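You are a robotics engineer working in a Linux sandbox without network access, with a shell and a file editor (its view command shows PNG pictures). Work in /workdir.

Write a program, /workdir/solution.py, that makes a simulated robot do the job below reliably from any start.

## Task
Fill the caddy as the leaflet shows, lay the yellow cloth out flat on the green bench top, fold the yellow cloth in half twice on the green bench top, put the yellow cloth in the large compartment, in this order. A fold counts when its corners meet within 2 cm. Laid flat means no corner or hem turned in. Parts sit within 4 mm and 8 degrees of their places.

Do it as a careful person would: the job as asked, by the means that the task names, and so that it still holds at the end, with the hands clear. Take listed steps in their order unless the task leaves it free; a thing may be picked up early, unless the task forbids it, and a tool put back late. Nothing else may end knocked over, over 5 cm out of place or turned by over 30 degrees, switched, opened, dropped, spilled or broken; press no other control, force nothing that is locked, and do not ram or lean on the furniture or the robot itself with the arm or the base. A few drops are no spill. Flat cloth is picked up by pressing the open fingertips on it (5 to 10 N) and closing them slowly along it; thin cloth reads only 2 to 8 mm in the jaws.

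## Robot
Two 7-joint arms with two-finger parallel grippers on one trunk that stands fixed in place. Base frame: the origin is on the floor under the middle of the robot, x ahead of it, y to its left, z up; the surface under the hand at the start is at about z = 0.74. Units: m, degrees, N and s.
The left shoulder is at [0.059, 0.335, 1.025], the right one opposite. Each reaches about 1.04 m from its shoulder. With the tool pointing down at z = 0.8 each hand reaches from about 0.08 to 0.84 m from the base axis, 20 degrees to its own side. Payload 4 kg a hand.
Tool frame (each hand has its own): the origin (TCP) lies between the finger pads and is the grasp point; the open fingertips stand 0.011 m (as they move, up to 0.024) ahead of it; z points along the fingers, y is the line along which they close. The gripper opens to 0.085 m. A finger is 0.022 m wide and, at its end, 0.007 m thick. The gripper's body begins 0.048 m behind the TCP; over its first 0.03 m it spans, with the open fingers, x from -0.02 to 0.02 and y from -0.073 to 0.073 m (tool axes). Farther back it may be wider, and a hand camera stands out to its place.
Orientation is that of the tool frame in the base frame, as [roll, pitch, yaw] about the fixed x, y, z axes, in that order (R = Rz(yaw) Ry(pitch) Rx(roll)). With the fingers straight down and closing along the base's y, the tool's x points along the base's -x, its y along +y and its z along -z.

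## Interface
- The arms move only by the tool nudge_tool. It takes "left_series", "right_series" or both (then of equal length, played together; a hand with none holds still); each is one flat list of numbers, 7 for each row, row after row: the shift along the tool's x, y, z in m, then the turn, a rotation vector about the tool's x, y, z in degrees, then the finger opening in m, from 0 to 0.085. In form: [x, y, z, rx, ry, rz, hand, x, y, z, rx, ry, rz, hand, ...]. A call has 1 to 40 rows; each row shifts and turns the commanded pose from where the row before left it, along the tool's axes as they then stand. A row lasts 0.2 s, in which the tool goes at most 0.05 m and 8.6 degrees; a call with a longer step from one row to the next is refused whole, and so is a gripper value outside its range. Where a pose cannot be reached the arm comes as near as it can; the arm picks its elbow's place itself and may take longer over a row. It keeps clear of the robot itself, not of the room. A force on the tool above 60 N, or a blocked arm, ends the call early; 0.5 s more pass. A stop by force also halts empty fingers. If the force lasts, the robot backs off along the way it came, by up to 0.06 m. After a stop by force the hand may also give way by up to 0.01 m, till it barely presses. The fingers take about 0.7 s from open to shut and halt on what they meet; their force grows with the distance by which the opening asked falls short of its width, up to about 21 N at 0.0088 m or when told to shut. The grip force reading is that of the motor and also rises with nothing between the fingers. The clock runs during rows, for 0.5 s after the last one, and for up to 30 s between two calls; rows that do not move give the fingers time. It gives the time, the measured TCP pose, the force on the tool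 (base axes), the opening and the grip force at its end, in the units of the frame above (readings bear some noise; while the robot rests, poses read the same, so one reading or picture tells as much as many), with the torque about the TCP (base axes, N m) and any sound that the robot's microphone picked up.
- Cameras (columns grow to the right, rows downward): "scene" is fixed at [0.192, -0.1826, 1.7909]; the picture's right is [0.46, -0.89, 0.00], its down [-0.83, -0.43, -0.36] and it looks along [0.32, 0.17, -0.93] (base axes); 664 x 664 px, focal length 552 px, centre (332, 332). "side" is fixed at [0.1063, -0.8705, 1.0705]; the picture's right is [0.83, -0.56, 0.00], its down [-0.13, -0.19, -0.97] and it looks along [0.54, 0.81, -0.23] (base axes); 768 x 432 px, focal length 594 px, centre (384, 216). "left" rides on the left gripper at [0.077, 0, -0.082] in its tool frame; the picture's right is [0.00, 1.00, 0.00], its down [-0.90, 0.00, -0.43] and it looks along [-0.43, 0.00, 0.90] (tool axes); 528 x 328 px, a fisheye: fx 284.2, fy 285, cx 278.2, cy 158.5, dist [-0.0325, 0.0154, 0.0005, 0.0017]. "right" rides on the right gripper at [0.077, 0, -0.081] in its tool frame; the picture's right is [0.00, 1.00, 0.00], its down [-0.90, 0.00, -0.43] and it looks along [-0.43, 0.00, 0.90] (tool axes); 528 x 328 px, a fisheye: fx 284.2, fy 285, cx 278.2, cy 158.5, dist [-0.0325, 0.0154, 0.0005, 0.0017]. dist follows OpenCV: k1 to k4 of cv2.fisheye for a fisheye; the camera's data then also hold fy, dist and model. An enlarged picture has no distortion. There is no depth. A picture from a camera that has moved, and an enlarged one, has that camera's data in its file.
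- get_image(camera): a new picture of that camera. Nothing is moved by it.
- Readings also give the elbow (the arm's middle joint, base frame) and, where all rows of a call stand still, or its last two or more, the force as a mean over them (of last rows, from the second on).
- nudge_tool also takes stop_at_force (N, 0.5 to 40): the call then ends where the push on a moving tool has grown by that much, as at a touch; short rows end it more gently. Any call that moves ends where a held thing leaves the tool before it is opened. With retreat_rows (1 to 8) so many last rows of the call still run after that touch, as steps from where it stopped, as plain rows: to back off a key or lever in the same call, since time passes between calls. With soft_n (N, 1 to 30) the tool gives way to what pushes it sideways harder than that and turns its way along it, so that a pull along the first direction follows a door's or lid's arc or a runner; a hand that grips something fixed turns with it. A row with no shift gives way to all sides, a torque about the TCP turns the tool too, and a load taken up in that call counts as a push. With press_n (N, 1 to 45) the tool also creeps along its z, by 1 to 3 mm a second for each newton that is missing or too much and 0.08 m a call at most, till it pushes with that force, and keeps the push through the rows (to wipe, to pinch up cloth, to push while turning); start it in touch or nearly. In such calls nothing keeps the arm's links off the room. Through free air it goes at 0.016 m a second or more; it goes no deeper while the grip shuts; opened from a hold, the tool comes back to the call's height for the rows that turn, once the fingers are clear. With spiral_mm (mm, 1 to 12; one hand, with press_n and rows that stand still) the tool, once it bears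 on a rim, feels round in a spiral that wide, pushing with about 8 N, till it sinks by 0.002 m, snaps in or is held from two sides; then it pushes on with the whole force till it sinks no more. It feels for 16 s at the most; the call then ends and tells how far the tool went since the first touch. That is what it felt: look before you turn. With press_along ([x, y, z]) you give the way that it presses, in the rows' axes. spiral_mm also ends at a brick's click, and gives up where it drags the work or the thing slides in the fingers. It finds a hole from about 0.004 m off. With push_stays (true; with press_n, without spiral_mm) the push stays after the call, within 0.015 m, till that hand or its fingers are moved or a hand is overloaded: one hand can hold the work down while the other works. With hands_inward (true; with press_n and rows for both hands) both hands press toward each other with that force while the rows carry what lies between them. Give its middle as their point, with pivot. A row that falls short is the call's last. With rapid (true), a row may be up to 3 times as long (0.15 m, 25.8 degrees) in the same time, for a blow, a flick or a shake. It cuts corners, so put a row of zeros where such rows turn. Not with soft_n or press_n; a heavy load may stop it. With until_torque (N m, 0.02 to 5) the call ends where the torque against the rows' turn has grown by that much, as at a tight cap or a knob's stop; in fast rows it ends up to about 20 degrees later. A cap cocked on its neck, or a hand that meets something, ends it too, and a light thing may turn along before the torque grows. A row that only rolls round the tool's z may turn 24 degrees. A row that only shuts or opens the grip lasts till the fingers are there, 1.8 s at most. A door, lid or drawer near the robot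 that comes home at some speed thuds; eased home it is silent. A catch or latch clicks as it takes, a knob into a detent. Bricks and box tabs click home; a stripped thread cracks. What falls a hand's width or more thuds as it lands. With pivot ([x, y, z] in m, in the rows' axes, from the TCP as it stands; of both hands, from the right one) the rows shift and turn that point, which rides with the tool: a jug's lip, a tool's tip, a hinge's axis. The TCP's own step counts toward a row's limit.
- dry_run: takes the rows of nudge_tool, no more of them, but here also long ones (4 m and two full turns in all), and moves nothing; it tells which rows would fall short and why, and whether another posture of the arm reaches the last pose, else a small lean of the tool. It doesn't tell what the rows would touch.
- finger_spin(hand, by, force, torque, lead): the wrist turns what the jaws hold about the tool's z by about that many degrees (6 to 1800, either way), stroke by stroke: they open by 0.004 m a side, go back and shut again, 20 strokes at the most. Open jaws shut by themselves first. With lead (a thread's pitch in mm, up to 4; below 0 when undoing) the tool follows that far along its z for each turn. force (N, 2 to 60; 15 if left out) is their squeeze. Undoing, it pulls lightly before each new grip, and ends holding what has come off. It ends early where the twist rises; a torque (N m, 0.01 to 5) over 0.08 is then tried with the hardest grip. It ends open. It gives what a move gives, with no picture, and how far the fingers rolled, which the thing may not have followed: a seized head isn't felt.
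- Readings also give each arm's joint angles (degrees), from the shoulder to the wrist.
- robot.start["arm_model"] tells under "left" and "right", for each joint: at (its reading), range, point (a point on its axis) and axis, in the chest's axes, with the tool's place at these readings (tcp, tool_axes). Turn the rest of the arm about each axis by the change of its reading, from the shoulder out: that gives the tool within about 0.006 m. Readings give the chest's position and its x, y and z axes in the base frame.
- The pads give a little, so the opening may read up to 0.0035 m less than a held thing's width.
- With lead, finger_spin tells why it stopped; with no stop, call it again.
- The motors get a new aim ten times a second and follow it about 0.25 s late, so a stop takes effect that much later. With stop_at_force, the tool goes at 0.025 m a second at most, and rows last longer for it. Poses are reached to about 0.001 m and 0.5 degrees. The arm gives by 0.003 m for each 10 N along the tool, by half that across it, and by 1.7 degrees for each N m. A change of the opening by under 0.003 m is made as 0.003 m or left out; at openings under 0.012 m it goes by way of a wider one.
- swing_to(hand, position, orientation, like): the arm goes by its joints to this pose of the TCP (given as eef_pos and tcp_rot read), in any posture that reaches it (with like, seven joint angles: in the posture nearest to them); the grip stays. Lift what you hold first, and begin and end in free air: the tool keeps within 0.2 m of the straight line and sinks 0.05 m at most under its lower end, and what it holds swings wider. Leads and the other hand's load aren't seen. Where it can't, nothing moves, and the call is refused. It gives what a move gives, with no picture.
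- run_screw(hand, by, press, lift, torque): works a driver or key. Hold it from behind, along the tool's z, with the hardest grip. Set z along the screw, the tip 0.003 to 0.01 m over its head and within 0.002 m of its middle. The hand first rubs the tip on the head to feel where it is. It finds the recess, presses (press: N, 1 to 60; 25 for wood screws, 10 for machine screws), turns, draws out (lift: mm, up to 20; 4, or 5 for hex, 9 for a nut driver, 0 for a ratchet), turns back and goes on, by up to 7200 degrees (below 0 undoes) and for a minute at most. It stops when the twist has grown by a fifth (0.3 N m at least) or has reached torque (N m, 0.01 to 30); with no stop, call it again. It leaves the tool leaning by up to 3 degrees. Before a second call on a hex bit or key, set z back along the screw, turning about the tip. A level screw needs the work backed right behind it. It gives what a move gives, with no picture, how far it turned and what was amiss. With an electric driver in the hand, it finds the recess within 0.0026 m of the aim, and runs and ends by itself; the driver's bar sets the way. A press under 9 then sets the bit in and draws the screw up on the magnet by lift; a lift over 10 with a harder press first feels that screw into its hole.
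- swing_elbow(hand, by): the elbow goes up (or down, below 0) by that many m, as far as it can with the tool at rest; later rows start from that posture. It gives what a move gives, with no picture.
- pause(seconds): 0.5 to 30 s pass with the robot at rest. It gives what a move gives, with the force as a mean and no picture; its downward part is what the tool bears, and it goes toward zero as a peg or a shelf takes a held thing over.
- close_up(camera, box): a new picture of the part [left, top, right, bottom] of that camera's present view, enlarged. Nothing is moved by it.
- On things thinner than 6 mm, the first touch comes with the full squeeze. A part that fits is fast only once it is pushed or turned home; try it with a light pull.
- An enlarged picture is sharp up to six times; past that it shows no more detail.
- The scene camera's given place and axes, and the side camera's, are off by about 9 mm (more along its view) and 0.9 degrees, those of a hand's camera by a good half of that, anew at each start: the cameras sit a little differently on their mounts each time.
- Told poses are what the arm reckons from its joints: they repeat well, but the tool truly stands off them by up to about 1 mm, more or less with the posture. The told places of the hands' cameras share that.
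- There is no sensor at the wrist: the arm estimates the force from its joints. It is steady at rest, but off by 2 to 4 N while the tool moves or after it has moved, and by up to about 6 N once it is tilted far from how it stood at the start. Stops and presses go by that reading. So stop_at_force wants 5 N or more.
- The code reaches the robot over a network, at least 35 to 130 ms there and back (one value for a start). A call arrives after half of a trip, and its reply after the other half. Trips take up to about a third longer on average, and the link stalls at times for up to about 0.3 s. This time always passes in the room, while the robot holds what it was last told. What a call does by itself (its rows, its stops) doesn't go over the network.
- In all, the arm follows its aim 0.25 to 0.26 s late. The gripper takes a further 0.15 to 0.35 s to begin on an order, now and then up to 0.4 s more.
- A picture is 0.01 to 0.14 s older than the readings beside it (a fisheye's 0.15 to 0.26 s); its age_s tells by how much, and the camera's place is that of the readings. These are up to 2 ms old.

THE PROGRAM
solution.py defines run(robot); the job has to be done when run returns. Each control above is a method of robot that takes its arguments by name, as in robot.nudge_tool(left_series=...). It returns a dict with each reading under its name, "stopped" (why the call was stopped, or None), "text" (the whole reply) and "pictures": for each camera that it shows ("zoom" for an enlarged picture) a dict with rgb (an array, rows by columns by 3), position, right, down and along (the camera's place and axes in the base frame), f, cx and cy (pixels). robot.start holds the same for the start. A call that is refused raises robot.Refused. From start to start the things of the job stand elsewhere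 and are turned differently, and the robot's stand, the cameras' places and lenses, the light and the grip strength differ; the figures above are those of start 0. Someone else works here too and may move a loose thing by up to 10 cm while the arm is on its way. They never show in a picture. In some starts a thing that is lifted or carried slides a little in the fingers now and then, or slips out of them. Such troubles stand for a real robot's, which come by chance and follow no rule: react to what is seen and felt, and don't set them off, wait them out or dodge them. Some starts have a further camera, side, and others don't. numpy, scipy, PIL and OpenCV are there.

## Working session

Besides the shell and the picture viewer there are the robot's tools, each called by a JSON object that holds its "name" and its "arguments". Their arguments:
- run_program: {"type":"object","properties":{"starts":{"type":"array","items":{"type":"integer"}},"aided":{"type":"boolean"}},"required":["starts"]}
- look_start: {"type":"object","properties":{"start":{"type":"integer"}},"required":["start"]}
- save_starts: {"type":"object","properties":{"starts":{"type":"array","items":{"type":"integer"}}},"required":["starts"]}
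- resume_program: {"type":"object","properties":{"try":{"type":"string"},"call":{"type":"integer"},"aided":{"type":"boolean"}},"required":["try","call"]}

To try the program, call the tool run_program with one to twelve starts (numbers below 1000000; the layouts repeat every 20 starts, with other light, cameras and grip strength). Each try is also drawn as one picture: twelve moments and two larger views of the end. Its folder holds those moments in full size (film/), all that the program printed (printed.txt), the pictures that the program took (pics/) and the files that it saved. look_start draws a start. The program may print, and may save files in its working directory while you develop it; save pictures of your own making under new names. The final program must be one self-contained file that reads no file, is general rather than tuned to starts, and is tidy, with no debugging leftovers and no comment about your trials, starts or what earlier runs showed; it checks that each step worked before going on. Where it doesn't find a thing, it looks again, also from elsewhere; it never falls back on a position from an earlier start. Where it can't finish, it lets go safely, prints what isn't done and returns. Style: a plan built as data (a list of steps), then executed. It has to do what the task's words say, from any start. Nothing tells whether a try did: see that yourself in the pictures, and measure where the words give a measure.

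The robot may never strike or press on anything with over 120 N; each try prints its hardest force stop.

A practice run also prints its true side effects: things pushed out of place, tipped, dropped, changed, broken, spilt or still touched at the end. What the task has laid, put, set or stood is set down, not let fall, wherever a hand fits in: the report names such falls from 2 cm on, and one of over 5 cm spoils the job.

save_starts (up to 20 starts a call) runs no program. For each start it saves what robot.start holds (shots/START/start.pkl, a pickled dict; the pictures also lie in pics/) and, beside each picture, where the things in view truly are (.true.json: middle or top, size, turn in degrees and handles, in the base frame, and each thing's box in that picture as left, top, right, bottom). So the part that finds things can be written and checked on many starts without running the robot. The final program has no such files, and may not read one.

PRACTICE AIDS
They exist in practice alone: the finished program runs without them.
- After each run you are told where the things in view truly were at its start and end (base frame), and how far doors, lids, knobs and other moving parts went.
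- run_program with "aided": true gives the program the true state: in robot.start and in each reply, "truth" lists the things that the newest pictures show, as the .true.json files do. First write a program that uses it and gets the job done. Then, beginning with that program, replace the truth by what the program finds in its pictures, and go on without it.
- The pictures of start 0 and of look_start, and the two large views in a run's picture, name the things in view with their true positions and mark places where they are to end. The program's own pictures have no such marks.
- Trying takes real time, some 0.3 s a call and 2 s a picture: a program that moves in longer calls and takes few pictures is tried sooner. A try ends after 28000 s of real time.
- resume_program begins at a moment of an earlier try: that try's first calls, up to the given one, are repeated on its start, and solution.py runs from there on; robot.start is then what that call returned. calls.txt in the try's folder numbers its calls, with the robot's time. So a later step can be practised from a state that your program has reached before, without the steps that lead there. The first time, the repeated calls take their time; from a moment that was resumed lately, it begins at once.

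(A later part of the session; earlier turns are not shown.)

```bash
cd /workdir; cat dev/src/80_cloth.py; cat dev/e15.py; cat dev/common2.py; cat dev/dbg.py
```

```text
# ---------------------------------------------------------------- spreading, folding and stowing the cloth

TRAIL = Lay(hang=0.35, width=0.2, drag=0.05, roll=25, low=0.01, sway=0.03)
SPREAD = Lay(hang=0.255, width=CLOTH_SIDE, drag=0.03, roll=18, low=0.008, sway=0.05)
OPEN_OUT = replace(SPREAD, hang=0.29)
FIRST_FOLD = Lay(hang=0.125, width=CLOTH_SIDE, drag=0.045, roll=38, low=0.013)
SECOND_FOLD = Lay(hang=0.13, width=CLOTH_SIDE / 2, drag=0.04, roll=38, low=0.016)
CORNER_GAP = CLOTH_SIDE - 2 * 0.041


class Folder:
    """Spreads the cloth, folds it and puts it into the caddy."""

    GOES = 12

    def __init__(self, place):
        self.place, self.rig, self.bench = place, place.rig, place.bench
        self.planner = Planner(place)
        self.home = self.find_home()
        chart = self.bench.cloth.chart
        self.where = Spot(np.median(chart.points[self.bench.cloth.gap(chart.points) < 0], axis=0), 90.0)

    def find_home(self):
        """The middle of the roomiest place on the bench that is handy for both arms."""
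        grid = block(np.arange(0.35, 0.7, 0.01), np.arange(-0.2, 0.4, 0.01), [0.0])[:, :2]
        room = np.minimum(self.planner.room(grid), self.bench.inset(grid))
        return grid[np.argmin(length(grid - (0.5, 0.05)) + 3 * np.maximum(0.22 - room, 0))]

    # ---- looking

    def see(self):
        """The cloth as it lies now."""
        arm = self.rig.left if self.where.xy[1] > -0.05 else self.rig.right
        heading = min((self.where.yaw + 90, self.where.yaw - 90), key=lambda h: abs(wrap(h - arm.aim.heading)))
        views, target = [], self.where.xy
        for _ in range(4):
            views.append(self.place.look_at(arm, at_height(target, BENCH), 0.46, heading, None))
            sheet = self.sheet(views, 0.45, 0.002)
            if sheet is None:
                raise Mishap("it is not where it was")
            pixels = views[-1].project(at_height(sheet.line, BENCH))
            box = np.clip([pixels.min(0) - 16, pixels.max(0) + 16], 0, views[-1].rgb.shape[1::-1])
            views[-1:] = [self.place.eyes[arm].look(box.ravel()), views[-1]]
            self.where = sheet.spot
            if not len(sheet.unseen):
                break
            target = (sheet.spot.xy + sheet.unseen.mean(0)) / 2
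        return self.sheet(views, 0.26, 0.001)

    def sheet(self, views, reach, cell):
        chart = Chart(views, BENCH + 0.003, self.where.xy, reach, cell)
        lines = chart.outlines(is_yellow(chart))
        return Sheet(chart, lines[0]) if lines and area(lines[0]) > 0.004 else None

    # ---- handling

    def come_over(self, holds, opening):
        """Brings the hands over their Nips, the higher one first."""
        for arm in set(self.place.arms) - {hold.arm for hold in holds}:
            self.place.park(arm)
        for hold in sorted(holds, key=lambda hold: length(hold.arm.aim.pos[:2] - self.where.xy)):
            pose = hold.on_bench(0.06, opening)
            self.place.reach(hold.arm, pose, opening=opening, speed=0.24, still=1)
            if length(hold.arm.pose.pos - pose.pos) > 0.01:
                raise Mishap(f"the {hold.arm.side} hand did not get there")

    def stroke(self, holds, openings, newtons, roll=0.0):
        """Presses the fingertips on the cloth and runs them through these openings."""
        self.rig.move({hold.arm: [hold.on_bench(0.006, openings[0], roll)] for hold in holds}, speed=0.15)
        asked = [openings[0]] * 3 + list(openings) + [openings[-1]] * 2
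        reached = [openings[0]] * 5 + list(openings)
        self.rig.play({hold.arm: [(hold.on_bench(0.006, now, roll), next_) for now, next_ in zip(reached, asked)]
                       for hold in holds}, press_n=newtons)

    @staticmethod
    def holding(move):
        return all(0.0009 < hold.arm.width < 0.02 for hold in move.holds)

    def run(self, *keys, **options):
        """Runs the hands through key poses; cloth that leaves the fingers does not keep them from the last one."""
        stopped = self.rig.move({arm: [poses[arm] for poses in keys] for arm in keys[0]}, **options)
        if stopped and "stop_at_force" not in options:
            if "left the tool" not in stopped or self.rig.move({arm: [pose] for arm, pose in keys[-1].items()}, **options):
                log('STOPPED',stopped)
        return stopped

    def take(self, move):
        """Pinches the cloth up and lifts it a little."""
        span = move.holds[0].nip.span
        self.come_over(move.holds, span)
        self.stroke(move.holds, np.linspace(span, 0.0, int(span / 0.0065) + 2), 8)
        w=[h.arm.width for h in move.holds]
        self.run(move.rising()[0], speed=0.1)
        log('  lifted',w,[h.arm.width for h in move.holds])
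        if not self.holding(move):
            self.run({hold.arm: hold.on_bench(0.012) for hold in move.holds}, speed=0.1)
            self.rig.grip({hold.arm: 0.024 for hold in move.holds}, 2)
            self.run({hold.arm: hold.on_bench(0.08) for hold in move.holds})
            raise Mishap("the fingers did not get hold of it")

    def tauten(self, move, gap):
        """Draws the hands apart till the cloth is taut, to this gap at most; returns the Move with the gap reached."""
        head = move.lay.course[0]
        stopped=self.run(replace(move, gap=gap).poses(head), speed=0.03, stop_at_force=6)
        tips = [hold.arm.pose.pos + fingertip(0.0) * hold.arm.pose.axes[:, 2] for hold in move.holds]
        log('taut',bool(stopped),round(move.gap,3),round(length(tips[0]-tips[1]),3),[h.arm.force for h in move.holds])
        return replace(move, gap=min(length(tips[0] - tips[1]) - 0.004 * bool(stopped), gap))

    def lay(self, move):
        """Lays the hanging cloth along its lane and lets go of it."""
        lay = move.lay
        self.run(*map(move.poses, lay.course), speed=0.1, still=1)
        log('  laid',[h.arm.width for h in move.holds],*[h.arm.force.round() for h in move.holds])
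        held, (back, aside, low, sag, roll) = self.holding(move), lay.course[-1]
        keys = [move.poses((back, aside, low + 0.35 * now, sag, roll), now) for now in (0, 0, 0.008, 0.016, 0.024)]
        self.rig.play({arm: [(poses[arm], opening) for poses, opening in zip(keys, (0.008, 0.016, 0.024, 0.024, 0.024))]
                       for arm in keys[0]})
        self.run(*(move.poses(stage, 0.024) for stage in lay.parting), speed=0.1)
        self.where = Spot(move.lane.place([lay.hang / 2 - 0.01, 0.0]), move.lane.yaw + 90 * (lay.width > lay.hang))
        if not held:
            raise Mishap("it slipped out of the fingers")

    def perform(self, move, gap=None):
        log('move',[(h.arm.side,h.facing,h.pitch,h.nip.point.round(3).tolist()) for h in move.holds],round(move.gap,3),move.lane.xy,move.lane.yaw)
        MOVES.append((len(SHOTS),[(h.nip.point,h.nip.inward) for h in move.holds],move.lane.xy,move.lane.yaw))
        self.take(move)
        self.run(*move.rising()[1:], speed=0.15, still=2)
        if gap is not None and gap > move.gap:
            move = self.tauten(move, gap)
        self.rig.robot.get_image(camera='scene')
        self.lay(move)

    # ---- spreading

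    def pairs(self, sheet):
        """Pairs of Nips worth lifting the cloth by: (worth, left Nip, right Nip, whether a hem joins them)."""
        corners = [corner for corner in sheet.corners if corner.trust > 0.15]
        for one, other in itertools.permutations(corners, 2):
            chord = one.tip - other.tip
            body = unit(-across(chord))
            if (sheet.line.mean(0) - one.tip) @ body > 0 and 0.17 < length(chord) < CLOTH_SIDE + 0.012:
                square = min(one.inward @ unit(body - unit(chord)), other.inward @ unit(body + unit(chord)))
                joined = square > 0.94 and length(chord) > 0.255
                worth = np.sqrt(one.trust * other.trust) * (1.0 + length(chord) if joined else 0.6)
                yield worth, Nip.at_edge(one.tip, one.inward, -45), Nip.at_edge(other.tip, other.inward, 45), False
        for corner, way in itertools.product(corners, (1, -1)):
            run = min(sheet.straight(corner, way) - 0.02, 0.25)
            if run > 0.13:
                nips = (Nip.at_edge(corner.tip, corner.inward, -45 * way), Nip.at_edge(*sheet.hem_point(corner, way, run)))
                yield (corner.trust * run / CLOTH_SIDE, *nips[::way], True)

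    def open_out(self, sheet):
        """Lifts the cloth by the most promising places and lays it out again."""
        pairs = sorted(self.pairs(sheet), key=lambda pair: -pair[0]) if sheet.cover > 0.33 else []
        log('pairs',' '.join('%.2f%s'%(p[0],'h'*p[3]) for p in pairs))
        for worth, left, right, hem in pairs:
            gap = min(length(left.point - right.point), CORNER_GAP)
            lay = SPREAD if worth > 0.8 else OPEN_OUT
            move = self.planner.move((left, right), gap, lay, self.home) if worth > 0.25 else None
            if move is not None:
                return self.perform(move, None if hem else CORNER_GAP + 0.004)
            log('no move for',round(worth,2))
        for nip in self.single_nips(sheet):
            move = self.planner.move((nip,), 0.0, TRAIL, self.home)
            if move is not None:
                return self.perform(move)
        raise Trouble("no hand can take the cloth up")

    def single_nips(self, sheet):
        flip = 180 * np.random.randint(2)
        log('flip',flip)
        for corner in sorted(sheet.corners, key=lambda corner: -corner.trust):
            run, way = max((sheet.straight(corner, way) - 0.02, way) for way in (1, -1))
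            if run > 0.08 and sheet.cover > 0.33 and corner.trust > 0.3:
                yield replace(Nip.at_edge(*sheet.hem_point(corner, way, min(run, 0.15))), flip=flip)
            yield replace(Nip.at_edge(corner.tip, corner.inward), flip=flip)

    def smooth(self, corners):
        """Strokes corners outward, which flattens the ridges that pinches leave."""
        nips = [Nip(corner.tip + 0.062 * corner.inward, corner.inward, span=0.08) for corner in corners]
        crews = self.planner.crews(nips)
        for crew in crews[:1] or [crew for nip in nips for crew in self.planner.crews([nip])[:1]]:
            holds = [hold for hold, _ in crew]
            self.come_over(holds, 0.0)
            self.stroke(holds, np.linspace(0.0, 0.08, 11), 6, roll=-2.0)
            self.run({hold.arm: hold.on_bench(0.06, 0.08) for hold in holds})

    def spread(self):
        smoothed = False
        for _ in range(self.GOES):
            try:
                sheet = self.see()
                note(self,sheet)
                if sheet.flaw() < 0.006:
                    return sheet
                corners = sheet.square()
                if corners and not smoothed:
                    corners.sort(key=lambda corner: length(corner.tip - sheet.line.mean(0)))
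                    log('smooth',[int(1000*length(corner.tip - sheet.line.mean(0))) for corner in corners])
                    self.smooth(corners[:2])
                    smoothed = True
                else:
                    smoothed = False
                    self.open_out(sheet)
            except Mishap as mishap:
                print(f"cloth: {mishap}")
                log('MISHAP',mishap)
        raise Trouble("the cloth does not come to lie flat")

    # ---- folding

    def fold(self, sheet, lay, hands):
        """Pinches the cloth up along its middle and lays it down doubled."""
        options = []
        for turn in (0, 180, 90, 270) if hands == 2 else (0, 180):
            trail, gap = toward(sheet.spot.yaw + turn), (hands - 1) * (CLOTH_SIDE - 0.037)
            nips = [Nip(sheet.spot.xy + side * gap / 2 * across(trail), trail, span=0.07, still=0.0) for side in (1, -1)]
            move = self.planner.move(nips[:hands], gap * 1.023, lay, self.home)
            if move is not None:
                options.append(move)
        if not options:
            raise Trouble("the hands cannot reach the cloth's middle")
        self.perform(min(options, key=lambda move: sum(abs(hold.pitch) for hold in move.holds)
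                         + abs(wrap(move.lane.yaw - bearing(move.holds[0].nip.inward))) / 10))
        sheet = self.see()
        note(self,sheet)
        return sheet
def side(robot,p,r=0.07):
    v=View(SIDE[0]); u=v.project(p); k=r*v.focal[0]/length(p-v.origin)
    robot.close_up(camera='side',box=[float(x) for x in (u[0]-k,u[1]-k*0.8,u[0]+k,u[1]+k*0.4)])
SIDE=[]
def run(robot):
  robot=Spy(robot); rig=Rig(robot); L,R=rig.left,rig.right; k=variant(); log('variant',k)
  try:
    SIDE.append(robot.get_image(camera='side')['pictures']['side']); del SHOTS[:]
    c=cloth(robot,'start',None); m,u,v=frame(c)
    depth,flip,slant=((0.034,0,45),(0.034,180,45),(0.046,0,52))[k]
    F=Folder.__new__(Folder); F.rig=rig
    ins=[unit(u-v),unit(u+v)]
    nips=[Nip(t[:2]+d*depth,d,s,flip=0) for t,d,s in zip((c[0],c[3]),ins,(-slant,slant))]
    holds=(Hold(L,nips[0],1,0),Hold(R,nips[1],-1,0)); gap=CLOTH_SIDE-depth*1.414+0.002
    for h in holds: rig.travel(h.arm,h.on_bench(0.06,0.044),0.88,opening=0.044)
    F.stroke(holds,np.linspace(0.044,0,8),8); log([h.arm.width for h in holds]); side(robot,at_height(nips[1].point,BENCH+0.01))
    lay=replace(SPREAD,hang=0.275); move=Move(holds,gap,lay,Spot(np.array([0.43,0.14]),0.0))
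    F.run(*move.rising(),speed=0.15,still=2)
    if flip:
        # the other face up: trail toward the robot
        holds=tuple(replace(h,facing=-h.facing,nip=replace(h.nip,slant=-h.nip.slant)) for h in holds[::-1])
        move=Move(holds,gap,lay,Spot(np.array([0.66,0.14]),180.0))
        F.run(move.poses((0,0,0.3,90,90)),move.poses(lay.course[0]),speed=0.15)
    robot.close_up(camera='side',box=[140,0,400,260])
    def look(tag): side(robot,R.pose.pos+0.024*R.pose.axes[:,2]); cloth(robot,tag,None)
    F.run(*map(move.poses,[lay.course[1],(0.04,0,0.035,0,35),(0.02,0.035,0.035,0,35),(0.0,-0.035,0.035,0,35),(-0.012,0,0.035,0,35)]),speed=0.1,still=1); look('dragged')
    roll=35 if flip else 0
    F.run(move.poses((0,0,0.008 if flip else 0.004,0,roll)),speed=0.06,still=1); look('down')
    keys=[move.poses((0,0,(0.008 if flip else 0.004)+0.35*now*bool(flip),0,roll),now) for now in (0,0,0.008,0.016,0.024)]
    rig.play({arm:[(p[arm],o) for p,o in zip(keys,(0.008,0.016,0.024,0.024,0.024))] for arm in keys[0]}); look('open')
    F.run(move.poses((-0.03*bool(flip),0,0.05,0,roll),0.024),speed=0.1)
    p=move.lane.place([0,-gap/2*(1 if not flip else -1)]); side(robot,at_height(p,BENCH+0.01)); cloth(robot,'off',None)
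    hs=[]
    for h,s in zip(move.holds,(1,-1)):
        d=toward(move.lane.yaw-45*s); hs.append(replace(h,nip=Nip(move.lane.place([0,s*gap/2])+d*(0.068-depth),d,span=0.08)))
    F.run({h.arm:h.on_bench(0.04) for h in hs},openings={L:0,R:0},still=2)
    F.stroke(hs,np.linspace(0,0.084,11),6,roll=-2); side(robot,at_height(p,BENCH+0.01))
    F.run({h.arm:h.on_bench(0.06,0.08) for h in hs}); side(robot,at_height(p,BENCH+0.01))
    peek(rig,np.array([0.55,0.14]),'end')
  except Trouble as e: log(e)
  finally: save_shots()
def diag_pose(inner,inward,w,z,facing,tilt=0,pitch=0):
    """inner: xy of the inner finger's pad; tilt>0 raises the outer finger"""
    h=bearing(inward)+90*facing
    A=turn_matrix(np.radians([*lean_toward(-inward,tilt),0]))@turn_matrix(np.radians([*lean_toward(toward(h),pitch),0]))@spin(h)@FINGERS_DOWN
    y=A[:,1]*np.sign(A[:2,1]@inward)
    return Pose.from_axes(at_height(inner,z+0.008*abs(np.sin(np.radians(pitch))))-y*w/2-A[:,2]*fingertip(w),A)
def stroke(rig,f,ws,force,z=BENCH+0.005,lag=2,wait=4):
    rig.move({a:[f[a](ws[0],BENCH+0.04),f[a](ws[0],z)] for a in f},openings={a:ws[0] for a in f},speed=0.15)
    ws=[ws[0]]*wait+list(ws[1:])+[ws[-1]]*lag; late=[ws[0]]*lag+ws[:-lag]
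    rig.play({a:[(f[a](v,z),w) for w,v in zip(ws,late)] for a in f},press_n=force)
def corner_pose(tip_pos,hem,body,phi,bend,flip=1,w=0.0):
    hem=at_height(hem,0); down=-UP*np.cos(np.radians(phi))+at_height(body,0)*np.sin(np.radians(phi))
    D=unit(hem+down); X=unit(down-hem)
    n=np.cross(hem,down)*np.sign(np.cross(hem,at_height(body,0))@-UP)
    Z=D*np.cos(np.radians(bend))+n*np.sin(np.radians(bend)); X=X*flip
    A=np.array([X,np.cross(Z,X),Z]).T
    return Pose.from_axes(tip_pos-A[:,2]*fingertip(w),A)
def frame(c):
    c=c[:,:2]; es=[unit(c[1]-c[0]+c[2]-c[3]),unit(c[3]-c[0]+c[2]-c[1])]; v=max(es,key=lambda e:abs(e[1])); v=v*np.sign(v[1])
    return c.mean(0),-across(v),v
def away(rig):
    rig.move({a:[a.aim.shifted([0,0,0.04])] for a in (rig.left,rig.right)})
def peek(rig,m,tag):
    rig.travel(rig.right,Pose(np.array([0.4,-0.3,0.95]),rig.right.aim.heading),0.85); overhead(rig,rig.left,m); return cloth(rig.robot,tag,None)
def crease_pose(tip,trail,roll,facing,opening=0.0,pitch=0):
    h=bearing(trail)+90*facing
    A=turn_matrix(np.radians([*lean_toward(trail,roll),0]))@turn_matrix(np.radians([*lean_toward(toward(h),pitch),0]))@spin(h)@FINGERS_DOWN
    return Pose.from_axes(tip-A[:,2]*fingertip(opening),A)
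def pinch(rig,f,span,force=8,rows=8):
    """f: {arm: opening,z -> pose}"""
    rig.move({a:[f[a](span,BENCH+0.05),f[a](span,BENCH+0.006)] for a in f},openings={a:span for a in f},speed=0.15)
    ws=[span]*4+list(np.linspace(span,0,rows+1)[1:])+[0,0]; lag=[span]*2+ws[:-2]
    rig.play({a:[(f[a](v,BENCH+0.006),w) for w,v in zip(ws,lag)] for a in f},press_n=force)
    for a in f: show(a,'pinched')
def lay(rig,holds,centre,trail,hang,run,end=0.013,roll=45):
    """holds: {arm:(offset,facing,pitch)}; centre: where the crease ends"""
    def P(a,s,z,r,w=0.0):
        off,facing,pitch=holds[a]
        return crease_pose(at_height(centre+off+trail*s,BENCH+z),trail,r,facing,w,pitch)
    rig.move({a:[P(a,run,hang+0.02,25)] for a in holds},speed=0.12,still=2)
    yield 'hang'
    rig.move({a:[P(a,run*0.45,hang*0.55,35)] for a in holds},speed=0.1)
    yield 'mid'
    rig.move({a:[P(a,0,end,roll)] for a in holds},speed=0.08,still=1)
    yield 'down'
    ws=[0.008,0.016,0.024,0.024,0.024]; lag=[0,0]+ws[:-2]
    rig.play({a:[(P(a,0,end+v*0.35,roll,v),w) for w,v in zip(ws,lag)] for a in holds})
    rig.move({a:[P(a,-0.035,0.045,roll,0.024),P(a,-0.04,0.12,0,0.024)] for a in holds},speed=0.08)
    yield 'off'


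# ---- development helpers
import pickle, time
np.set_printoptions(precision=4, suppress=True, linewidth=220)
SHOTS = []
LOG = open('log.txt', 'w')
def log(*a):
    print('[%.0f]' % LAST.get('clock', 0), *a, file=LOG, flush=True)
LAST = {}
class Spy:
    def __init__(s, robot):
        s.robot = robot; s.start = robot.start; s.Refused = robot.Refused; s.n = 0; s.verbose = False
        LAST.update(robot.start)
    def __getattr__(s, name):
        def f(**kw):
            r = getattr(s.robot, name)(**kw); s.n += 1
            LAST.update(r)
            if name in ('get_image', 'close_up'):
                SHOTS.append(dict(n=s.n, cam=kw['camera'], pic=list(r['pictures'].values())[0], truth=r.get('truth'),
                                  read={k: v for k, v in LAST.items() if k not in ('pictures', 'text', 'truth', 'arm_model')}))
            if r.get('stopped') or any('sound' in k or 'heard' in k for k in r):
                if s.verbose or 'changed by as much' not in str(r.get('stopped')):
                    log('  !', s.n, name, str(r.get('stopped'))[:150], {k: v for k, v in r.items() if 'sound' in k or 'heard' in k})
            return r
        return f
def truth(name):
    for t in LAST.get('truth') or []:
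        if name in t['name']: return t
def show(arm, tag=''):
    log(tag, arm.side, 'pos', arm.pose.pos, 'h %.1f' % arm.pose.heading, 'err', ((arm.pose.pos - arm.aim.pos) * 1000).round(1), 'F', arm.force, 'w', arm.width, 'q', np.degrees(arm.joints).round())
def save_shots():
    pickle.dump(SHOTS, open('shots.pkl', 'wb'))
NAMES={'divider':'divider','cream brush':'cream shoe brush','black brush':'black shoe brush','dauber':'round dauber','red tin':'red wax tin'}
def tr(p): return truth(NAMES[p.name])
def off(p,s):
    t=tr(p)
    return t and ((s.local(t['centre'])*1000).round(1).tolist(),0 if p.round else round(float(wrap(s.yaw-t['yaw'],180)),1))
def offc(s):
    t=truth('wooden caddy')
    return t and ((s.local(t['centre'])*1000).round(1).tolist(),round(float(wrap(s.yaw-t['yaw'])),2))
def inhand(g):
    t=tr(g.part)
    return t and (((np.array(t['centre'])-g.arm.pose.pos)@g.arm.pose.axes-g.solid(np.array([0,0,g.part.size[2]/2])))*1000).round(1).tolist()+[t.get('tilt')]
def cloth(robot,tag,cam='scene'):
    if cam: robot.get_image(camera=cam)
    t=truth('cloth')
    if t is None: log(tag,'not seen'); return None
    c=np.array(t['own_corners']); d=[int(round(1000*length(c[i]-c[j]))) for i,j in ((0,1),(1,2),(2,3),(3,0),(0,2),(1,3))]
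    log(tag,t['own_corners'],'open',t['lies_open'],'top',t['top_z'],'d',d)
    return c
def overhead(rig,arm,c,d=0.36,box=MIDDLE_BOX):
    for h in (20,60,100,0,140):
      for pitch in (0,10,20):
        p=viewing_pose(at_height(c,0.74),d,arm.sign*h,pitch)
        if arm.posture(p) is not None:
            rig.travel(arm,p,0.86,still=3,opening=0.085); rig.robot.close_up(camera=arm.side,box=list(box)); return
def variant():
    try:
        n=int(open('/workdir/dev/counter').read())
        try: open('/workdir/dev/counter','w').write(str(n+1))
        except Exception as e: log('no write',e)
        return n
    except Exception as e: log('no read',e); return 0
MOVES=[]; SHEETS=[]
def note(f,s):
    t=truth('cloth'); c=np.array(t['own_corners']) if t else np.zeros((4,3))
    log('SEE',len(SHEETS),'cover %.2f size %s flaw %.3f'%(s.cover,(s.size*1000).round(),s.flaw()),'UNSEEN'*(len(s.unseen)>0),'| open',t and t['lies_open'],'top',t and t['top_z'],'d',*[int(round(1000*length(c[i]-c[j]))) for i,j in ((0,1),(1,2),(2,3),(3,0),(0,2),(1,3))])
    SHEETS.append(dict(n=len(SHOTS),call=f.rig.robot.n,line=s.line,corner=s.chart.corner,cell=s.chart.cell,tint=np.float16(s.chart.tint),seen=s.chart.seen,truth=t,corners=[(k.tip,k.inward,k.trust) for k in s.corners]))
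def save_shots():
    pickle.dump(SHOTS, open('shots.pkl', 'wb')); pickle.dump((SHEETS,MOVES),open('sheets.pkl','wb'))
```

```bash
cd /workdir; cat dev/src/20_camera.py dev/src/30_sight.py dev/src/50_workplace.py
```

```text
# ---------------------------------------------------------------- cameras

class View:
    """A picture with its camera; `mount` corrects the told pose (shift and turn, in the camera's axes)."""

    def __init__(self, picture, mount=np.zeros(6)):
        self.picture = picture
        self.rgb = picture["rgb"]
        told = np.array([picture["right"], picture["down"], picture["along"]]).T
        left, _, right = np.linalg.svd(told)
        self.told_axes, self.told_origin = left @ right, np.array(picture["position"], float)
        self.focal = np.array([picture["f"], picture.get("fy", picture["f"])])
        self.centre = np.array([picture["cx"], picture["cy"]]) - 0.5
        self.fisheye = picture.get("dist") if picture.get("model") == "fisheye" else None
        self.remount(mount)

    def remount(self, mount):
        self.origin = self.told_origin + self.told_axes @ mount[:3]
        self.axes = self.told_axes @ turn_matrix(mount[3:])
        return self

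    def _stretch(self, angle):
        return 1 + sum(k * angle ** (2 * n + 2) for n, k in enumerate(self.fisheye))

    def project(self, points):
        local = (np.asarray(points) - self.origin) @ self.axes
        flat = local[..., :2] / np.maximum(local[..., 2:], 1e-3)
        if self.fisheye is not None:
            radius = length(flat)[..., None] + 1e-9
            angle = np.arctan(radius)
            flat = flat * angle * self._stretch(angle) / radius
        return flat * self.focal + self.centre

    def rays(self, pixels):
        flat = (np.asarray(pixels, float) - self.centre) / self.focal
        if self.fisheye is not None:
            radius = length(flat)[..., None] + 1e-9
            angle = radius
            for _ in range(5):
                angle = radius / self._stretch(angle)
            flat = flat * np.tan(angle) / radius
        return at_height(flat, 1.0) @ self.axes.T

    def on_level(self, pixels, z):
        rays = self.rays(pixels)
        return self.origin + rays * (z - self.origin[2]) / np.minimum(rays[..., 2:], -1e-3)

    def contains(self, pixels, border=3):
        size = np.array(self.rgb.shape[1::-1])
        return np.all((pixels >= border) & (pixels <= size - 1 - border), axis=-1)


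def sample(image, pixels):
    """Bilinear samples of an image at (column, row) positions."""
    flat = np.asarray(pixels, np.float32).reshape(-1, 2)
    padded = np.resize(flat, (-(-len(flat) // 512), 512, 2))
    values = cv2.remap(image, padded, None, cv2.INTER_LINEAR, borderMode=cv2.BORDER_CONSTANT)
    return values.reshape(-1, *image.shape[2:])[:len(flat)].reshape(*np.shape(pixels)[:-1], *image.shape[2:])


def snap_to_edges(view, image, points, tangents, inward, reach):
    """Finds, near each model point, the step up of `image` toward `inward`.

    Returns the pixels found, the picture's normals there and the steepness of each step.
    """
    pixels = view.project(points)
    along = unit(view.project(points + 1e-3 * tangents) - pixels)
    normals = across(along)
    normals *= np.sign(np.sum(normals * (view.project(points + 1e-3 * inward) - pixels), -1))[:, None]
    offsets = np.arange(-np.ceil(reach) - 2, np.ceil(reach) + 2.1, 0.5)
    grid = pixels[:, None] + offsets[:, None] * normals[:, None]
    profiles = np.mean([sample(image, grid + slide * along[:, None]) for slide in (-2, -1, 0, 1, 2)], axis=0)
    slope = ndimage.gaussian_filter1d(profiles, 1.3, axis=1, order=1, mode="nearest")
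    peaks = (slope >= np.roll(slope, 1, 1)) & (slope >= np.roll(slope, -1, 1)) & (np.abs(offsets) <= reach)
    best = np.argmax(np.where(peaks, slope, 0) * np.exp(-0.5 * (offsets / reach) ** 2), axis=1)
    best = np.clip(best, 1, len(offsets) - 2)
    rows = np.arange(len(points))
    before, top, after = (slope[rows, best + k] for k in (-1, 0, 1))
    fine = np.clip(0.25 * (before - after) / np.minimum(before - 2 * top + after, -1e-9), -0.5, 0.5)
    seen = peaks[rows, best] & view.contains(grid[:, 0]) & view.contains(grid[:, -1])
    return pixels + (offsets[best] + fine)[:, None] * normals, normals, np.where(seen, 2 * top, 0.0)
def align(pairings, guess, moved, reach, stiffness=0.0):
    """Refines parameters so that model edges fall on the edges found.

    `pairings` holds (view, model points, pixels, normals, weights); `moved(x, view, points)` projects the model.
    Returns the parameters and how far each edge point is still off.
    """
    def misses(x):
        return np.concatenate([np.sum((moved(x, view, points) - pixels) * normals, -1) * weights
                               for view, points, pixels, normals, weights in pairings])

    result = least_squares(lambda x: np.concatenate([misses(x), (x - guess) * np.maximum(stiffness, 1e-3)]), guess,
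                           loss="cauchy", f_scale=max(0.4, reach / 6), x_scale=0.01, max_nfev=15)
    return result.x, np.abs(misses(result.x))


CAMERA_PLACE = np.array([0.077, 0.0, -0.081])
CAMERA_AXES = {"right": [0.0, 1.0, 0.0], "down": [-0.9028, 0.0, -0.4301], "along": [-0.4301, 0.0, 0.9028]}
MIDDLE_BOX = (130, 0, 426, 296)
FINGER_BOXES = {-1: (70, 180, 218, 328), 1: (338, 180, 486, 328)}
# Edges of the wide open finger pad on the tool's +y side: two ends in mm, the brighter side, samples.
PAD_EDGES = (
    ((10.89, 44.40, -24.32), (11.07, 44.31, 5.68), (0, 1, 0), 16),
    ((10.89, 49.54, -24.32), (11.01, 49.44, -4.32), (0, -1, 0), 10),
    ((10.88, 45.20, -25.88), (10.88, 48.20, -25.88), (0, 0, 1), 6),
    ((-11.11, 42.80, -24.18), (-10.94, 42.79, 4.82), (0, -1, 0), 16),
    ((-5.90, 42.50, 10.79), (6.10, 42.49, 10.71), (0, -1, 0), 8),
)


def edge_model(edges):
    """Points, tangents and brighter sides along straight edges that are given in mm."""
    rows = [(point / 1000, unit(np.subtract(end, start)), bright)
            for start, end, bright, count in edges for point in np.linspace(start, end, count)]
    return np.array(rows).transpose(1, 0, 2)


def find_mount(pictures):
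    """How a hand camera sits on its mount, from pictures [(side of the finger, picture)] of its own pads."""
    shots = []
    for side, picture in pictures:
        view = View({**picture, **CAMERA_AXES, "position": CAMERA_PLACE})
        shots.append((view, 16 * np.sqrt(view.rgb.astype(np.float32).mean(-1)), edge_model(PAD_EDGES) * [1, side, 1]))
    shifts = block(*(np.arange(-span, span, step) for span, step in ((0.012, 8e-4), (0.012, 8e-4), (0.022, 0.002))))
    scores = 0.0
    for view, image, (points, tangents, bright) in shots:
        soft, pixels = cv2.GaussianBlur(image, (0, 0), 2.5), view.project(points)
        normals = across(unit(view.project(points + 1e-3 * tangents) - pixels))
        normals *= 4 * np.sign(np.sum(normals * (view.project(points + 1e-3 * bright) - pixels), -1))[:, None]
        moved = view.project(points - (shifts @ view.axes.T)[:, None])
        scores = scores + np.clip(sample(soft, moved + normals) - sample(soft, moved - normals), -25, 25).sum(1)
    mount = np.concatenate([shifts[np.argmax(scores)], np.zeros(3)])
    for reach in (10, 6, 3, 2):
        pairings = []
        for view, image, model in shots:
            pixels, normals, steps = snap_to_edges(view.remount(mount), image, *model, reach)
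            pairings.append((view, model[0], pixels, normals, steps > 2))
        mount, _ = align(pairings, mount, lambda x, view, points: view.remount(x).project(points), reach, 20.0)
    return mount


def hand_blocks(opening):
    """Convex lumps, in the tool frame, that cover the fingers and the gripper's body."""
    half, tip = opening / 2, fingertip(opening)
    yield block((-0.032, 0.032), (-0.04, 0.04), (-0.075, -0.067))
    for mirror in ([1, 1, 1], [1, -1, 1]):
        pad = block((-0.012, 0.012), (half - 0.001, half + 0.008), (tip - 0.04, tip + 0.001))
        back = block((-0.012, 0.012), (half, half + 0.016), (tip - 0.045, tip - 0.009))
        knuckle = block((-0.015, 0.015), (half - 0.002, half + 0.034), (tip - 0.06, tip - 0.038))
        root = block((-0.02, 0.02), (0.002, 0.05), (-0.07,))
        yield from (np.vstack([pad, back]) * mirror, np.vstack([knuckle, root]) * mirror)


class HandView(View):
    """A hand camera's view: `tint` has its colours as shares of the bench's green, `clear` is 0 on the hand."""

    def __init__(self, picture, mount, green, pose, lumps):
        super().__init__({**picture, "position": pose.pos + pose.axes @ CAMERA_PLACE}, mount)
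        self.tint = (self.rgb + np.float32(4)) / green
        self.clear = np.ones(self.rgb.shape[:2], np.float32)
        for lump in lumps:
            outline = cv2.convexHull(np.int32(np.round(self.project(pose.pos + lump @ pose.axes.T))))
            cv2.fillConvexPoly(self.clear, outline, 0.0)

    def sees(self, points):
        pixels, ahead = self.project(points), unit(points - self.origin) @ self.axes[:, 2]
        return self.contains(pixels) & (sample(self.clear, pixels) > 0.99) & (ahead > 0.3)

    def redness(self, green_weight):
        return self.tint[..., 0] - green_weight * self.tint[..., 1]

    def green_at(self, points):
        tint = sample(self.tint, self.project(points))
        return tint[..., 0] < 1.16 * tint[..., 1]


class Eye:
    """A hand's camera."""

    def __init__(self, rig, arm):
        self.robot, self.arm = rig.robot, arm
        self.mount, self.green = np.zeros(6), None

    def picture(self, box=None):
        if box is None:
            return self.robot.get_image(camera=self.arm.side)["pictures"][self.arm.side]
        return self.robot.close_up(camera=self.arm.side, box=[float(v) for v in box])["pictures"]["zoom"]

    def finger_pictures(self):
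        return [(side, self.picture(box)) for side, box in FINGER_BOXES.items()]

    def calibrate(self, finger_pictures, bench_pictures):
        self.mount = find_mount(finger_pictures)
        colours = np.concatenate([cv2.blur(picture["rgb"], (3, 3)).reshape(-1, 3) for picture in bench_pictures])
        green = (colours[:, 1] > 1.1 * colours[:, 0]) & (colours[:, 1] > 1.05 * colours[:, 2]) & (colours[:, 1] > 40)
        if green.mean() < 0.03:
            raise Trouble("the green bench top is not in sight")
        self.green = np.median(colours[green], axis=0).astype(np.float32) + 4

    def view(self, picture, pose, opening, held=()):
        return HandView(picture, self.mount, self.green, pose, [*hand_blocks(opening), *held])

    def look(self, box=MIDDLE_BOX, held=()):
        return self.view(self.picture(box), self.arm.pose, self.arm.width, held)


def viewing_pose(target, distance, heading, pitch=0.0):
    """The pose in which the hand's camera has the target in the middle of the free part of its picture."""
    pose = Pose(np.zeros(3), heading, lean_toward(toward(heading), pitch))
    return pose.shifted(target - pose.axes @ (distance * unit([-0.3, 0.0, 0.95]) + CAMERA_PLACE))


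class Chart:
    """Views laid onto a level plane, each cell from the view that sees it most steeply; columns run along x.

    `red` and `blue` are log ratios to green and `light` is the log brightness; all are zero on the bare bench.
    """

    def __init__(self, views, z, centre, reach, cell):
        self.cell, self.corner = cell, np.asarray(centre)[:2] - reach
        columns, rows = np.int32(np.broadcast_to(reach, 2) * 2 / cell) + 1
        self.points = self.corner + cell * np.dstack(np.meshgrid(np.arange(columns), np.arange(rows)))
        self.tint = np.ones((rows, columns, 3), np.float32)
        steepest, points = np.zeros((rows, columns)), at_height(self.points, z)
        for view in views:
            pixels, steep = view.project(points), unit(view.origin - points)[..., 2] * view.sees(points)
            blur = max(0.5, 0.4 * cell * view.focal[0] / (view.origin[2] - z))
            self.tint[steep > steepest] = sample(cv2.GaussianBlur(view.tint, (0, 0), blur), pixels)[steep > steepest]
            steepest = np.maximum(steepest, steep)
        self.seen = steepest > 0
        self.red, self.blue, self.light = self.tones(0.7)

    def tones(self, blur):
        red, green, blue = np.log(cv2.GaussianBlur(self.tint, (0, 0), blur) + 1e-3).transpose(2, 0, 1)
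        return red - green, blue - green, green

    def cells(self, points):
        return (np.asarray(points)[..., :2] - self.corner) / self.cell

    def read(self, layer, points):
        return sample(np.float32(layer), self.cells(points))

    def outlines(self, mask):
        """The outlines of a mask's patches in base coordinates, the largest first."""
        found, _ = cv2.findContours(np.uint8(mask), cv2.RETR_EXTERNAL, cv2.CHAIN_APPROX_NONE)
        return [self.corner + self.cell * line[:, 0] for line in sorted(found, key=cv2.contourArea, reverse=True)]

    def filled(self, outline):
        return cv2.fillPoly(np.zeros(self.seen.shape, np.uint8), [np.int32(np.round(self.cells(outline)))], 1) > 0

    def gaps(self, mask):
        """The distance from each cell to the mask, below zero inside it."""
        outside, inside = (cv2.distanceTransform(np.uint8(part), cv2.DIST_L2, 5) for part in (~mask, mask))
        return np.clip(outside - inside, -2000, 2000) * self.cell

    def opened(self, mask, width):
        size = int(width / self.cell) | 1
        disc = cv2.getStructuringElement(cv2.MORPH_ELLIPSE, (size, size))
        return cv2.morphologyEx(np.uint8(mask), cv2.MORPH_OPEN, disc) > 0

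    def best_fit(self, inside, around, size, margin, step):
        """The score and Spot of the rectangle with the most `inside` evidence in it and `around` evidence about it."""
        half = int((np.hypot(*size[:2]) / 2 + margin[1]) / self.cell) + 1
        offsets = self.cell * np.dstack(np.meshgrid(*[np.arange(-half, half + 1)] * 2))
        best = (-np.inf, None)
        for yaw in np.arange(0, 180, step):
            gap = Spot(np.zeros(2), yaw).gap(offsets, size)
            zones = ((inside, gap < 0), (around, (gap > margin[0]) & (gap < margin[1])))
            score = sum(cv2.filter2D(np.float32(evidence), -1, np.float32(zone / zone.sum()),
                                     borderType=cv2.BORDER_CONSTANT) for evidence, zone in zones)
            peak = np.unravel_index(np.argmax(score), score.shape)
            if score[peak] > best[0]:
                best = (float(score[peak]), Spot(self.points[peak], float(yaw)))
        return best


def hull(points):
    return cv2.convexHull(np.float32(points))[:, 0].astype(float)


def area(outline):
    return cv2.contourArea(np.float32(outline))
# ---------------------------------------------------------------- the arms at the bench

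CRUISE = BENCH + 0.13


class Workplace:
    """The arms, their cameras and what these have shown of the bench."""

    def __init__(self, robot):
        self.rig = Rig(robot)
        self.arms = list(self.rig.arms.values())
        self.eyes = {arm: Eye(self.rig, arm) for arm in self.arms}
        self.bench = None

    @staticmethod
    def stations(arm, shift=(0.0, 0.0)):
        """Poses from which an arm sees its half of the bench, the inner one first."""
        targets = [at_height(np.add((0.5, arm.sign * y), shift), BENCH) for y in (0.16, 0.5)]
        return [viewing_pose(target, 0.47, arm.sign * 90, -16) for target in targets]

    def reach(self, arm, pose, **options):
        """Takes an empty hand to a pose, by the joints where rows cannot get it there."""
        if any(map(arm.can_run, arm.routes(pose, CRUISE))):
            stopped = self.rig.travel(arm, pose, CRUISE, **options)
        else:
            self.rig.go(arm, arm.raised(arm.aim, CRUISE), **options)
            stopped = self.rig.swing(arm, pose, arm.posture(pose))
        if stopped:
            raise Trouble(f"the {arm.side} arm was stopped on its way: {stopped}")

    def park(self, arm):
        home = Pose(arm.around(arm.sign * 47, 0.40, 1.02), arm.sign * 110)
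        if length(arm.aim.pos - home.pos) > 0.02:
            self.reach(arm, home, speed=0.24)

    def get_ready(self):
        """Brings the arms into a known posture, calibrates their cameras and finds everything on the bench."""
        views = []
        for arm in self.arms:
            outer = self.stations(arm)[1]
            self.rig.swing(arm, outer, arm.posture(outer))
        for arm, eye in self.eyes.items():
            shots, fingers = [], []
            for pose in self.stations(arm):
                self.reach(arm, pose, opening=WIDE_OPEN, still=3)
                shots.append((eye.picture(), arm.pose, arm.width))
                fingers += eye.finger_pictures()
            eye.calibrate(fingers, [shot[0] for shot in shots])
            views += [eye.view(*shot) for shot in shots]
        self.bench = Bench(views)
        for arm in self.arms:
            arm.room = self.bench.hand_room

    def survey(self, parts, shift=(0.0, 0.0)):
        """Looks over the whole bench again."""
        views = []
        for arm, eye in self.eyes.items():
            self.park(self.rig.other(arm))
            for pose in self.stations(arm, shift):
                self.reach(arm, pose, opening=WIDE_OPEN, still=3, speed=0.24)
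                views.append(eye.look(None))
        self.bench.update(views, parts)
        return views

    def viewpoint(self, arm, target, distance, heading):
        """A pose from which an arm sees a target from above, with about this heading, or None."""
        options = itertools.product((0, 30, -30, 60, -60, 90, -90, 135, -135, 180), (0, -15, 12, 24, 36))
        for turn, pitch in sorted(options, key=lambda option: abs(option[0]) / 6 + abs(option[1] + 5)):
            pose = viewing_pose(target, distance, heading + turn, pitch)
            if arm.posture(pose, 10) is not None:
                return pose
        return None

    def look_at(self, arm, target, distance, heading, box=MIDDLE_BOX):
        pose = self.viewpoint(arm, target, distance, heading)
        if pose is None:
            raise Trouble(f"the {arm.side} hand cannot get a view of {np.round(target, 2)}")
        self.park(self.rig.other(arm))
        self.reach(arm, pose, opening=WIDE_OPEN, still=3, speed=0.24)
        return self.eyes[arm].look(box)
```

```bash
cd /workdir; cat dev/src/40_things.py
```

```text
# ---------------------------------------------------------------- the things of the job

def likeness(chart, colour, blur=0.0025):
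    """How like a colour (red, blue, light) each cell is, from 0 to 1."""
    tones = np.minimum(np.dstack(chart.tones(blur / chart.cell)), (0.85, 1.0, 1.0))
    return np.exp(-0.5 * np.sum(((tones - colour) / (0.15, 0.11, 0.5)) ** 2, -1)) * chart.seen


def is_green(chart):
    return chart.seen & (chart.red < 0.13) & (np.abs(chart.blue) < 0.13)


def is_yellow(chart):
    """The cloth: deep yellow, with the paler sheen that borders on it."""
    deep = chart.opened(chart.seen & (chart.blue < -0.5) & (chart.red > 0.2), 0.005)
    return (chart.gaps(deep) < 0.008) & chart.seen & (chart.red > 0.2) & (chart.blue < -0.27) if deep.any() else deep


CADDY_SIZE = (0.22774, 0.34374)
CADDY_WALL = 0.00574
CADDY_FLOOR = BENCH + 0.006
CADDY_TOP = BENCH + 0.030
CADDY_WOOD = (0.51, -0.19, -0.1)
COMPARTMENT = (np.array([0.0, 0.0585]), (0.212, 0.210))


def wall_edges(inset):
    """The top edges of the caddy's walls, outer (inset 0) or inner, with the side on which the wall's top lies."""
    x, y = np.multiply(CADDY_SIZE, 500) - inset * 1000
    z, turn = CADDY_TOP * 1000, 1 if inset else -1
    return edge_model([edge for s in (1, -1) for edge in (
        ((s * x, 10 - y, z), (s * x, y - 10, z), (s * turn, 0, 0), 40),
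        ((10 - x, s * y, z), (x - 10, s * y, z), (0, s * turn, 0), 26))])


def spot_of(x):
    return Spot(x[:2], np.degrees(x[2]))


def shows_caddy(views, spot):
    """Whether the side walls and the end walls both show where they should, with the green bench beyond them."""
    points, tangents, inward = wall_edges(0.0)
    ends, seen, found = np.abs(tangents[:, 0]) > 0.5, 0, 0
    points, tangents, inward = spot.place(points), tangents @ spin(spot.yaw).T, inward @ spin(spot.yaw).T
    for view in views:
        pixels, _, steps = snap_to_edges(view, view.redness(0.5), points, tangents, inward, 2)
        beyond = view.green_at(points - 0.005 * inward) | view.green_at(at_height(points - 0.006 * inward, BENCH))
        seen = seen + view.sees(points)
        found = found + (view.sees(points) & beyond & (steps > 0.03) & (length(pixels - view.project(points)) < 1.2))
    return all(found[walls].sum() >= max(6, 0.4 * seen[walls].sum()) for walls in (ends, ~ends))


def fit_caddy(views, spot, reaches=(8, 6, 3, 2)):
    """The caddy's place from the edges of its walls' tops, or None if they are not there."""
    x = np.array([*spot.xy, np.radians(spot.yaw)])
    for reach in reaches:
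        model = wall_edges(0.0) if reach > 5 else np.hstack([wall_edges(0.0), wall_edges(CADDY_WALL)])
        spot, pairings = spot_of(x), []
        for view in views:
            image = view.redness(1.0 if reach > 5 else 0.5)
            tangents, inward = model[1:] @ spin(spot.yaw).T
            pixels, normals, steps = snap_to_edges(view, image, spot.place(model[0]), tangents, inward, reach)
            good = (steps > 0.03) & view.sees(spot.place(model[0]))
            pairings.append((view, model[0][good], pixels[good], normals[good], 1.0))
        x, _ = align(pairings, x, lambda x, view, points: view.project(spot_of(x).place(points)), reach)
    return spot_of(x) if shows_caddy(views, spot_of(x)) else None


def find_caddy(views, centre, reach, leaflet):
    """The caddy's Spot, turned so that its pockets lie toward -y, or None."""
    chart = Chart(views, CADDY_TOP, centre, reach, 0.004)
    wood = likeness(chart, CADDY_WOOD) * (leaflet.gap(chart.points) > 0)
    score, spot = chart.best_fit(wood, is_green(chart), CADDY_SIZE, (0.004, 0.025), 3)
    spot = fit_caddy(views, spot) if score > 1.0 else None
    if spot is None:
        return None
    floor = Chart(views, CADDY_FLOOR, spot.xy, 0.21, 0.001)
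    lines = cv2.GaussianBlur(floor.light, (0, 0), 4) - floor.light
    half = block(np.arange(-0.08, 0.081, 0.002), np.arange(-0.15, -0.07, 0.002), [0.0])
    ends = [replace(spot, yaw=spot.yaw + turn) for turn in (0, 180)]
    return max(ends, key=lambda end: np.abs(floor.read(lines, end.place(half))).mean())


def rounded(size, radius, z):
    """Points round a rectangle with rounded corners, at a height."""
    rays = np.array([toward(angle) for angle in np.arange(7.5, 360, 15)])
    return at_height(np.sign(rays) * (np.asarray(size) / 2 - radius) + radius * rays, z)


@dataclass(frozen=True, eq=False)
class Part:
    """A part as the leaflet shows it. Its outline is that of a `body` with clean edges and of rough `bristles`."""
    name: str
    size: tuple
    colour: tuple
    seat: tuple             # x, y and turn of its place in the caddy
    rim: float              # height of what it has to go between
    tips: float             # height of the fingertips above its foot when it is held
    gauge: float            # the opening when it is held
    body: tuple             # length, width, corner radius, lower and upper height
    bristles: tuple = ()

    @property
    def round(self):
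        return self.size[0] == self.size[1]

    @property
    def shape(self):
        """Points of its convex outline, and the weight that each deserves in a fit."""
        solids = [(solid, weight) for solid, weight in ((self.body, 1.0), (self.bristles, 0.15)) if solid]
        rings = [(rounded(solid[:2], solid[2], z), weight) for solid, weight in solids for z in solid[3:]]
        return np.vstack([ring for ring, _ in rings]), np.repeat([weight for _, weight in rings], 24)

    def seat_in(self, caddy):
        return Spot(caddy.place(self.seat[:2]), caddy.yaw + self.seat[2])


DIVIDER = Part("divider", (0.214, 0.008, 0.036), (0.46, -0.01, -0.6), (0.0, -0.052, 0), 0.024, 0.016, 0.008,
               (0.214, 0.008, 0.001, 0.001, 0.0355))
CREAM_BRUSH = Part("cream brush", (0.12, 0.035, 0.038), (0.41, -0.2, -0.4), (-0.030, -0.089, 0), 0.008, 0.026, 0.031,
                   (0.12, 0.035, 0.008, 0.003, 0.012), (0.110, 0.029, 0.002, 0.036))
BLACK_BRUSH = replace(CREAM_BRUSH, name="black brush", colour=(0.39, 0.06, -1.6), seat=(-0.030, -0.140, 0))
DAUBER = Part("dauber", (0.036, 0.036, 0.036), (0.58, -0.21, -0.87), (0.068, -0.089, 90), 0.008, 0.022, 0.031,
              (0.036, 0.036, 0.018, 0.001, 0.012), (0.031, 0.031, 0.0155, 0.035))
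TIN = Part("red tin", (0.036, 0.036, 0.024), (0.85, 0.1, -0.4), (0.068, -0.140, 90), 0.008, 0.012, 0.0355,
           (0.036, 0.036, 0.018, 0.014, 0.022))
PARTS = (DIVIDER, CREAM_BRUSH, BLACK_BRUSH, DAUBER, TIN)


def silhouette(view, points, weights, placed):
    """Samples along a convex shape's outline in a view: points, placed tangents and weights."""
    pixels = view.project(placed)
    ring = cv2.convexHull(np.float32(pixels), returnPoints=False).ravel()
    rows = []
    for a, b in zip(ring, np.roll(ring, -1)):
        count = int(np.ceil(length(pixels[a] - pixels[b]) / 6))
        rows += [[*(points[a] + share * (points[b] - points[a])), *unit(placed[b] - placed[a]), min(weights[[a, b]])]
                 for share in (np.arange(count) + 0.5) / count]
    rows = np.array(rows)
    return rows[:, :3], rows[:, 3:6], rows[:, 6]


def fit_outline(view, part, guess, place, reaches, stiffness=0.0):
    """Fits `place(x, points)` of a part to its outline against the green bench; returns x and the share that fits."""
    image, x = 0.7 * view.redness(1.4), np.array(guess, float)
    shape, trust = part.shape
    for reach in reaches:
        points, tangents, weights = silhouette(view, shape, trust, place(x, shape))
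        placed = place(x, points)
        inward = np.cross(tangents, placed - view.origin)
        inward = unit(inward * np.sum(inward * (place(x, shape).mean(0) - placed), -1)[:, None])
        pixels, normals, steps = snap_to_edges(view, image, placed, tangents, inward, reach)
        seen = view.sees(placed)
        good = seen & (steps > 0.012)
        if good.sum() < 6:
            return x, 0.0
        pairing = (view, points[good], pixels[good], normals[good], weights[good] if reach < 8 else 1.0)
        x, misses = align([pairing], x, lambda x, view, points: view.project(place(x, points)), reach, stiffness)
    return x, np.sum(misses < 1.5) / seen.sum()


def fit_part(view, part, spot, reaches=(14, 8, 4, 3)):
    """The Spot of a part that stands on the bench near a guess, and the share of its outline that fits."""
    x, share = fit_outline(view, part, [*spot.xy, np.radians(spot.yaw)],
                           lambda x, points: spot_of(x).place(points) + BENCH * UP, reaches, (0, 0, 1.0))
    return spot_of(x), share


LEAFLET_TOP = BENCH + 0.27


class Patch:
    """A flat outline on the bench, which may be empty."""

    def __init__(self, chart, mask):
        self.chart, self.gaps = chart, chart.gaps(mask) - 1.0

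    def gap(self, points):
        return self.chart.read(self.gaps, points) + 1.0


class Bench:
    """What is known of the bench top and of the things on it."""

    def __init__(self, views):
        chart = Chart(views, BENCH, (0.62, 0.0), np.array([0.55, 0.9]), 0.003)
        greens = chart.outlines(chart.opened(is_green(chart), 0.012))
        if not greens or area(greens[0]) < 0.2:
            raise Trouble("the green bench top is not in sight")
        centre, self.size, yaw = cv2.minAreaRect(np.float32(np.vstack([g for g in greens if area(g) > 0.02])))
        self.top = Spot(np.array(centre), yaw)
        self.reach = np.abs(spin(yaw)[:2, :2]) @ self.size / 2 + 0.02
        white = (chart.red > 0.15) & (chart.red < 0.45) & (chart.blue > 0.0) & (chart.light > -0.35)
        sheets = [line for line in chart.outlines(chart.opened(white & (self.inset(chart.points) > 0.015), 0.007))
                  if area(line) > 0.002]
        self.leaflet = Patch(chart, chart.filled(hull(np.vstack(sheets))) if sheets else np.zeros_like(white))
        self.caddy, self.cloth, self.spots = None, None, {}
        self.update(views, PARTS)

    def update(self, views, parts):
        """Finds the caddy, the cloth and these parts anew in views of the whole bench."""
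        self.caddy = find_caddy(views, self.top.xy, self.reach, self.leaflet) if self.caddy is None else (
            fit_caddy(views, self.caddy) or find_caddy(views, self.top.xy, self.reach, self.leaflet))
        if self.caddy is None:
            raise Trouble("the caddy is not in sight")
        chart = Chart(views, BENCH + 0.01, self.top.xy, self.reach, 0.0025)
        self.cloth = Patch(chart, is_yellow(chart) & self.open_top(chart.points))
        self.spots = {}
        for part in parts:
            spot = self.search(views, part, self.top.xy, self.reach, 0.0025)
            if spot is not None:
                self.spots[part] = spot

    def inset(self, points):
        """How far points lie within the bench's edges."""
        return -self.top.gap(points, self.size)

    def open_top(self, points):
        return (self.inset(points) > 0) & (self.leaflet.gap(points) > 0.004) & (self.caddy.gap(points, CADDY_SIZE) > 0)

    def room(self, points, but=None):
        """The distance from points to the nearest thing, leaving out one part or the cloth."""
        gaps = [self.leaflet.gap(points), self.caddy.gap(points, CADDY_SIZE)]
        gaps += [spot.gap(points, part.size) for part, spot in self.spots.items() if part is not but]
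        return np.min(gaps + ([] if but is self.cloth else [self.cloth.gap(points)]), axis=0)

    def hand_room(self, pose):
        """How far a hand in this pose keeps from the leaflet, which leans back."""
        centres, radii = pose.pos + HAND_BALLS[:, :3] @ pose.axes.T, HAND_BALLS[:, 3]
        gaps = self.leaflet.gap(centres - np.outer(centres[:, 2] - BENCH, [0.35, 0.0, 0.0]))
        return float(np.min(np.maximum(gaps, centres[:, 2] - LEAFLET_TOP) - radii))

    def search(self, views, part, centre, reach, cell):
        """The Spot on the open bench top that looks most like a part, or None."""
        chart = Chart(views, BENCH + part.size[2] - 0.004, centre, reach, cell)
        like = likeness(chart, part.colour, 0.0025 if part.bristles else 0.001)
        like *= (self.inset(chart.points) > -0.02) & (self.leaflet.gap(chart.points) > 0) & ~is_yellow(chart)
        like *= self.caddy.gap(chart.points, CADDY_SIZE) > 0.002
        foreign = np.float32(~is_green(chart) & ~is_yellow(chart) & (self.inset(chart.points) > 0))
        core = np.maximum(np.subtract(part.size[:2], 0.01), 0.006)
        step = 180 if part.round else 3 if part is DIVIDER else 10
        score, spot = chart.best_fit(like, -0.6 * np.maximum(like, 0.7 * foreign), core, (0.014, 0.026), step)
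        self.score = score
        return spot if score > 0.3 else None
```

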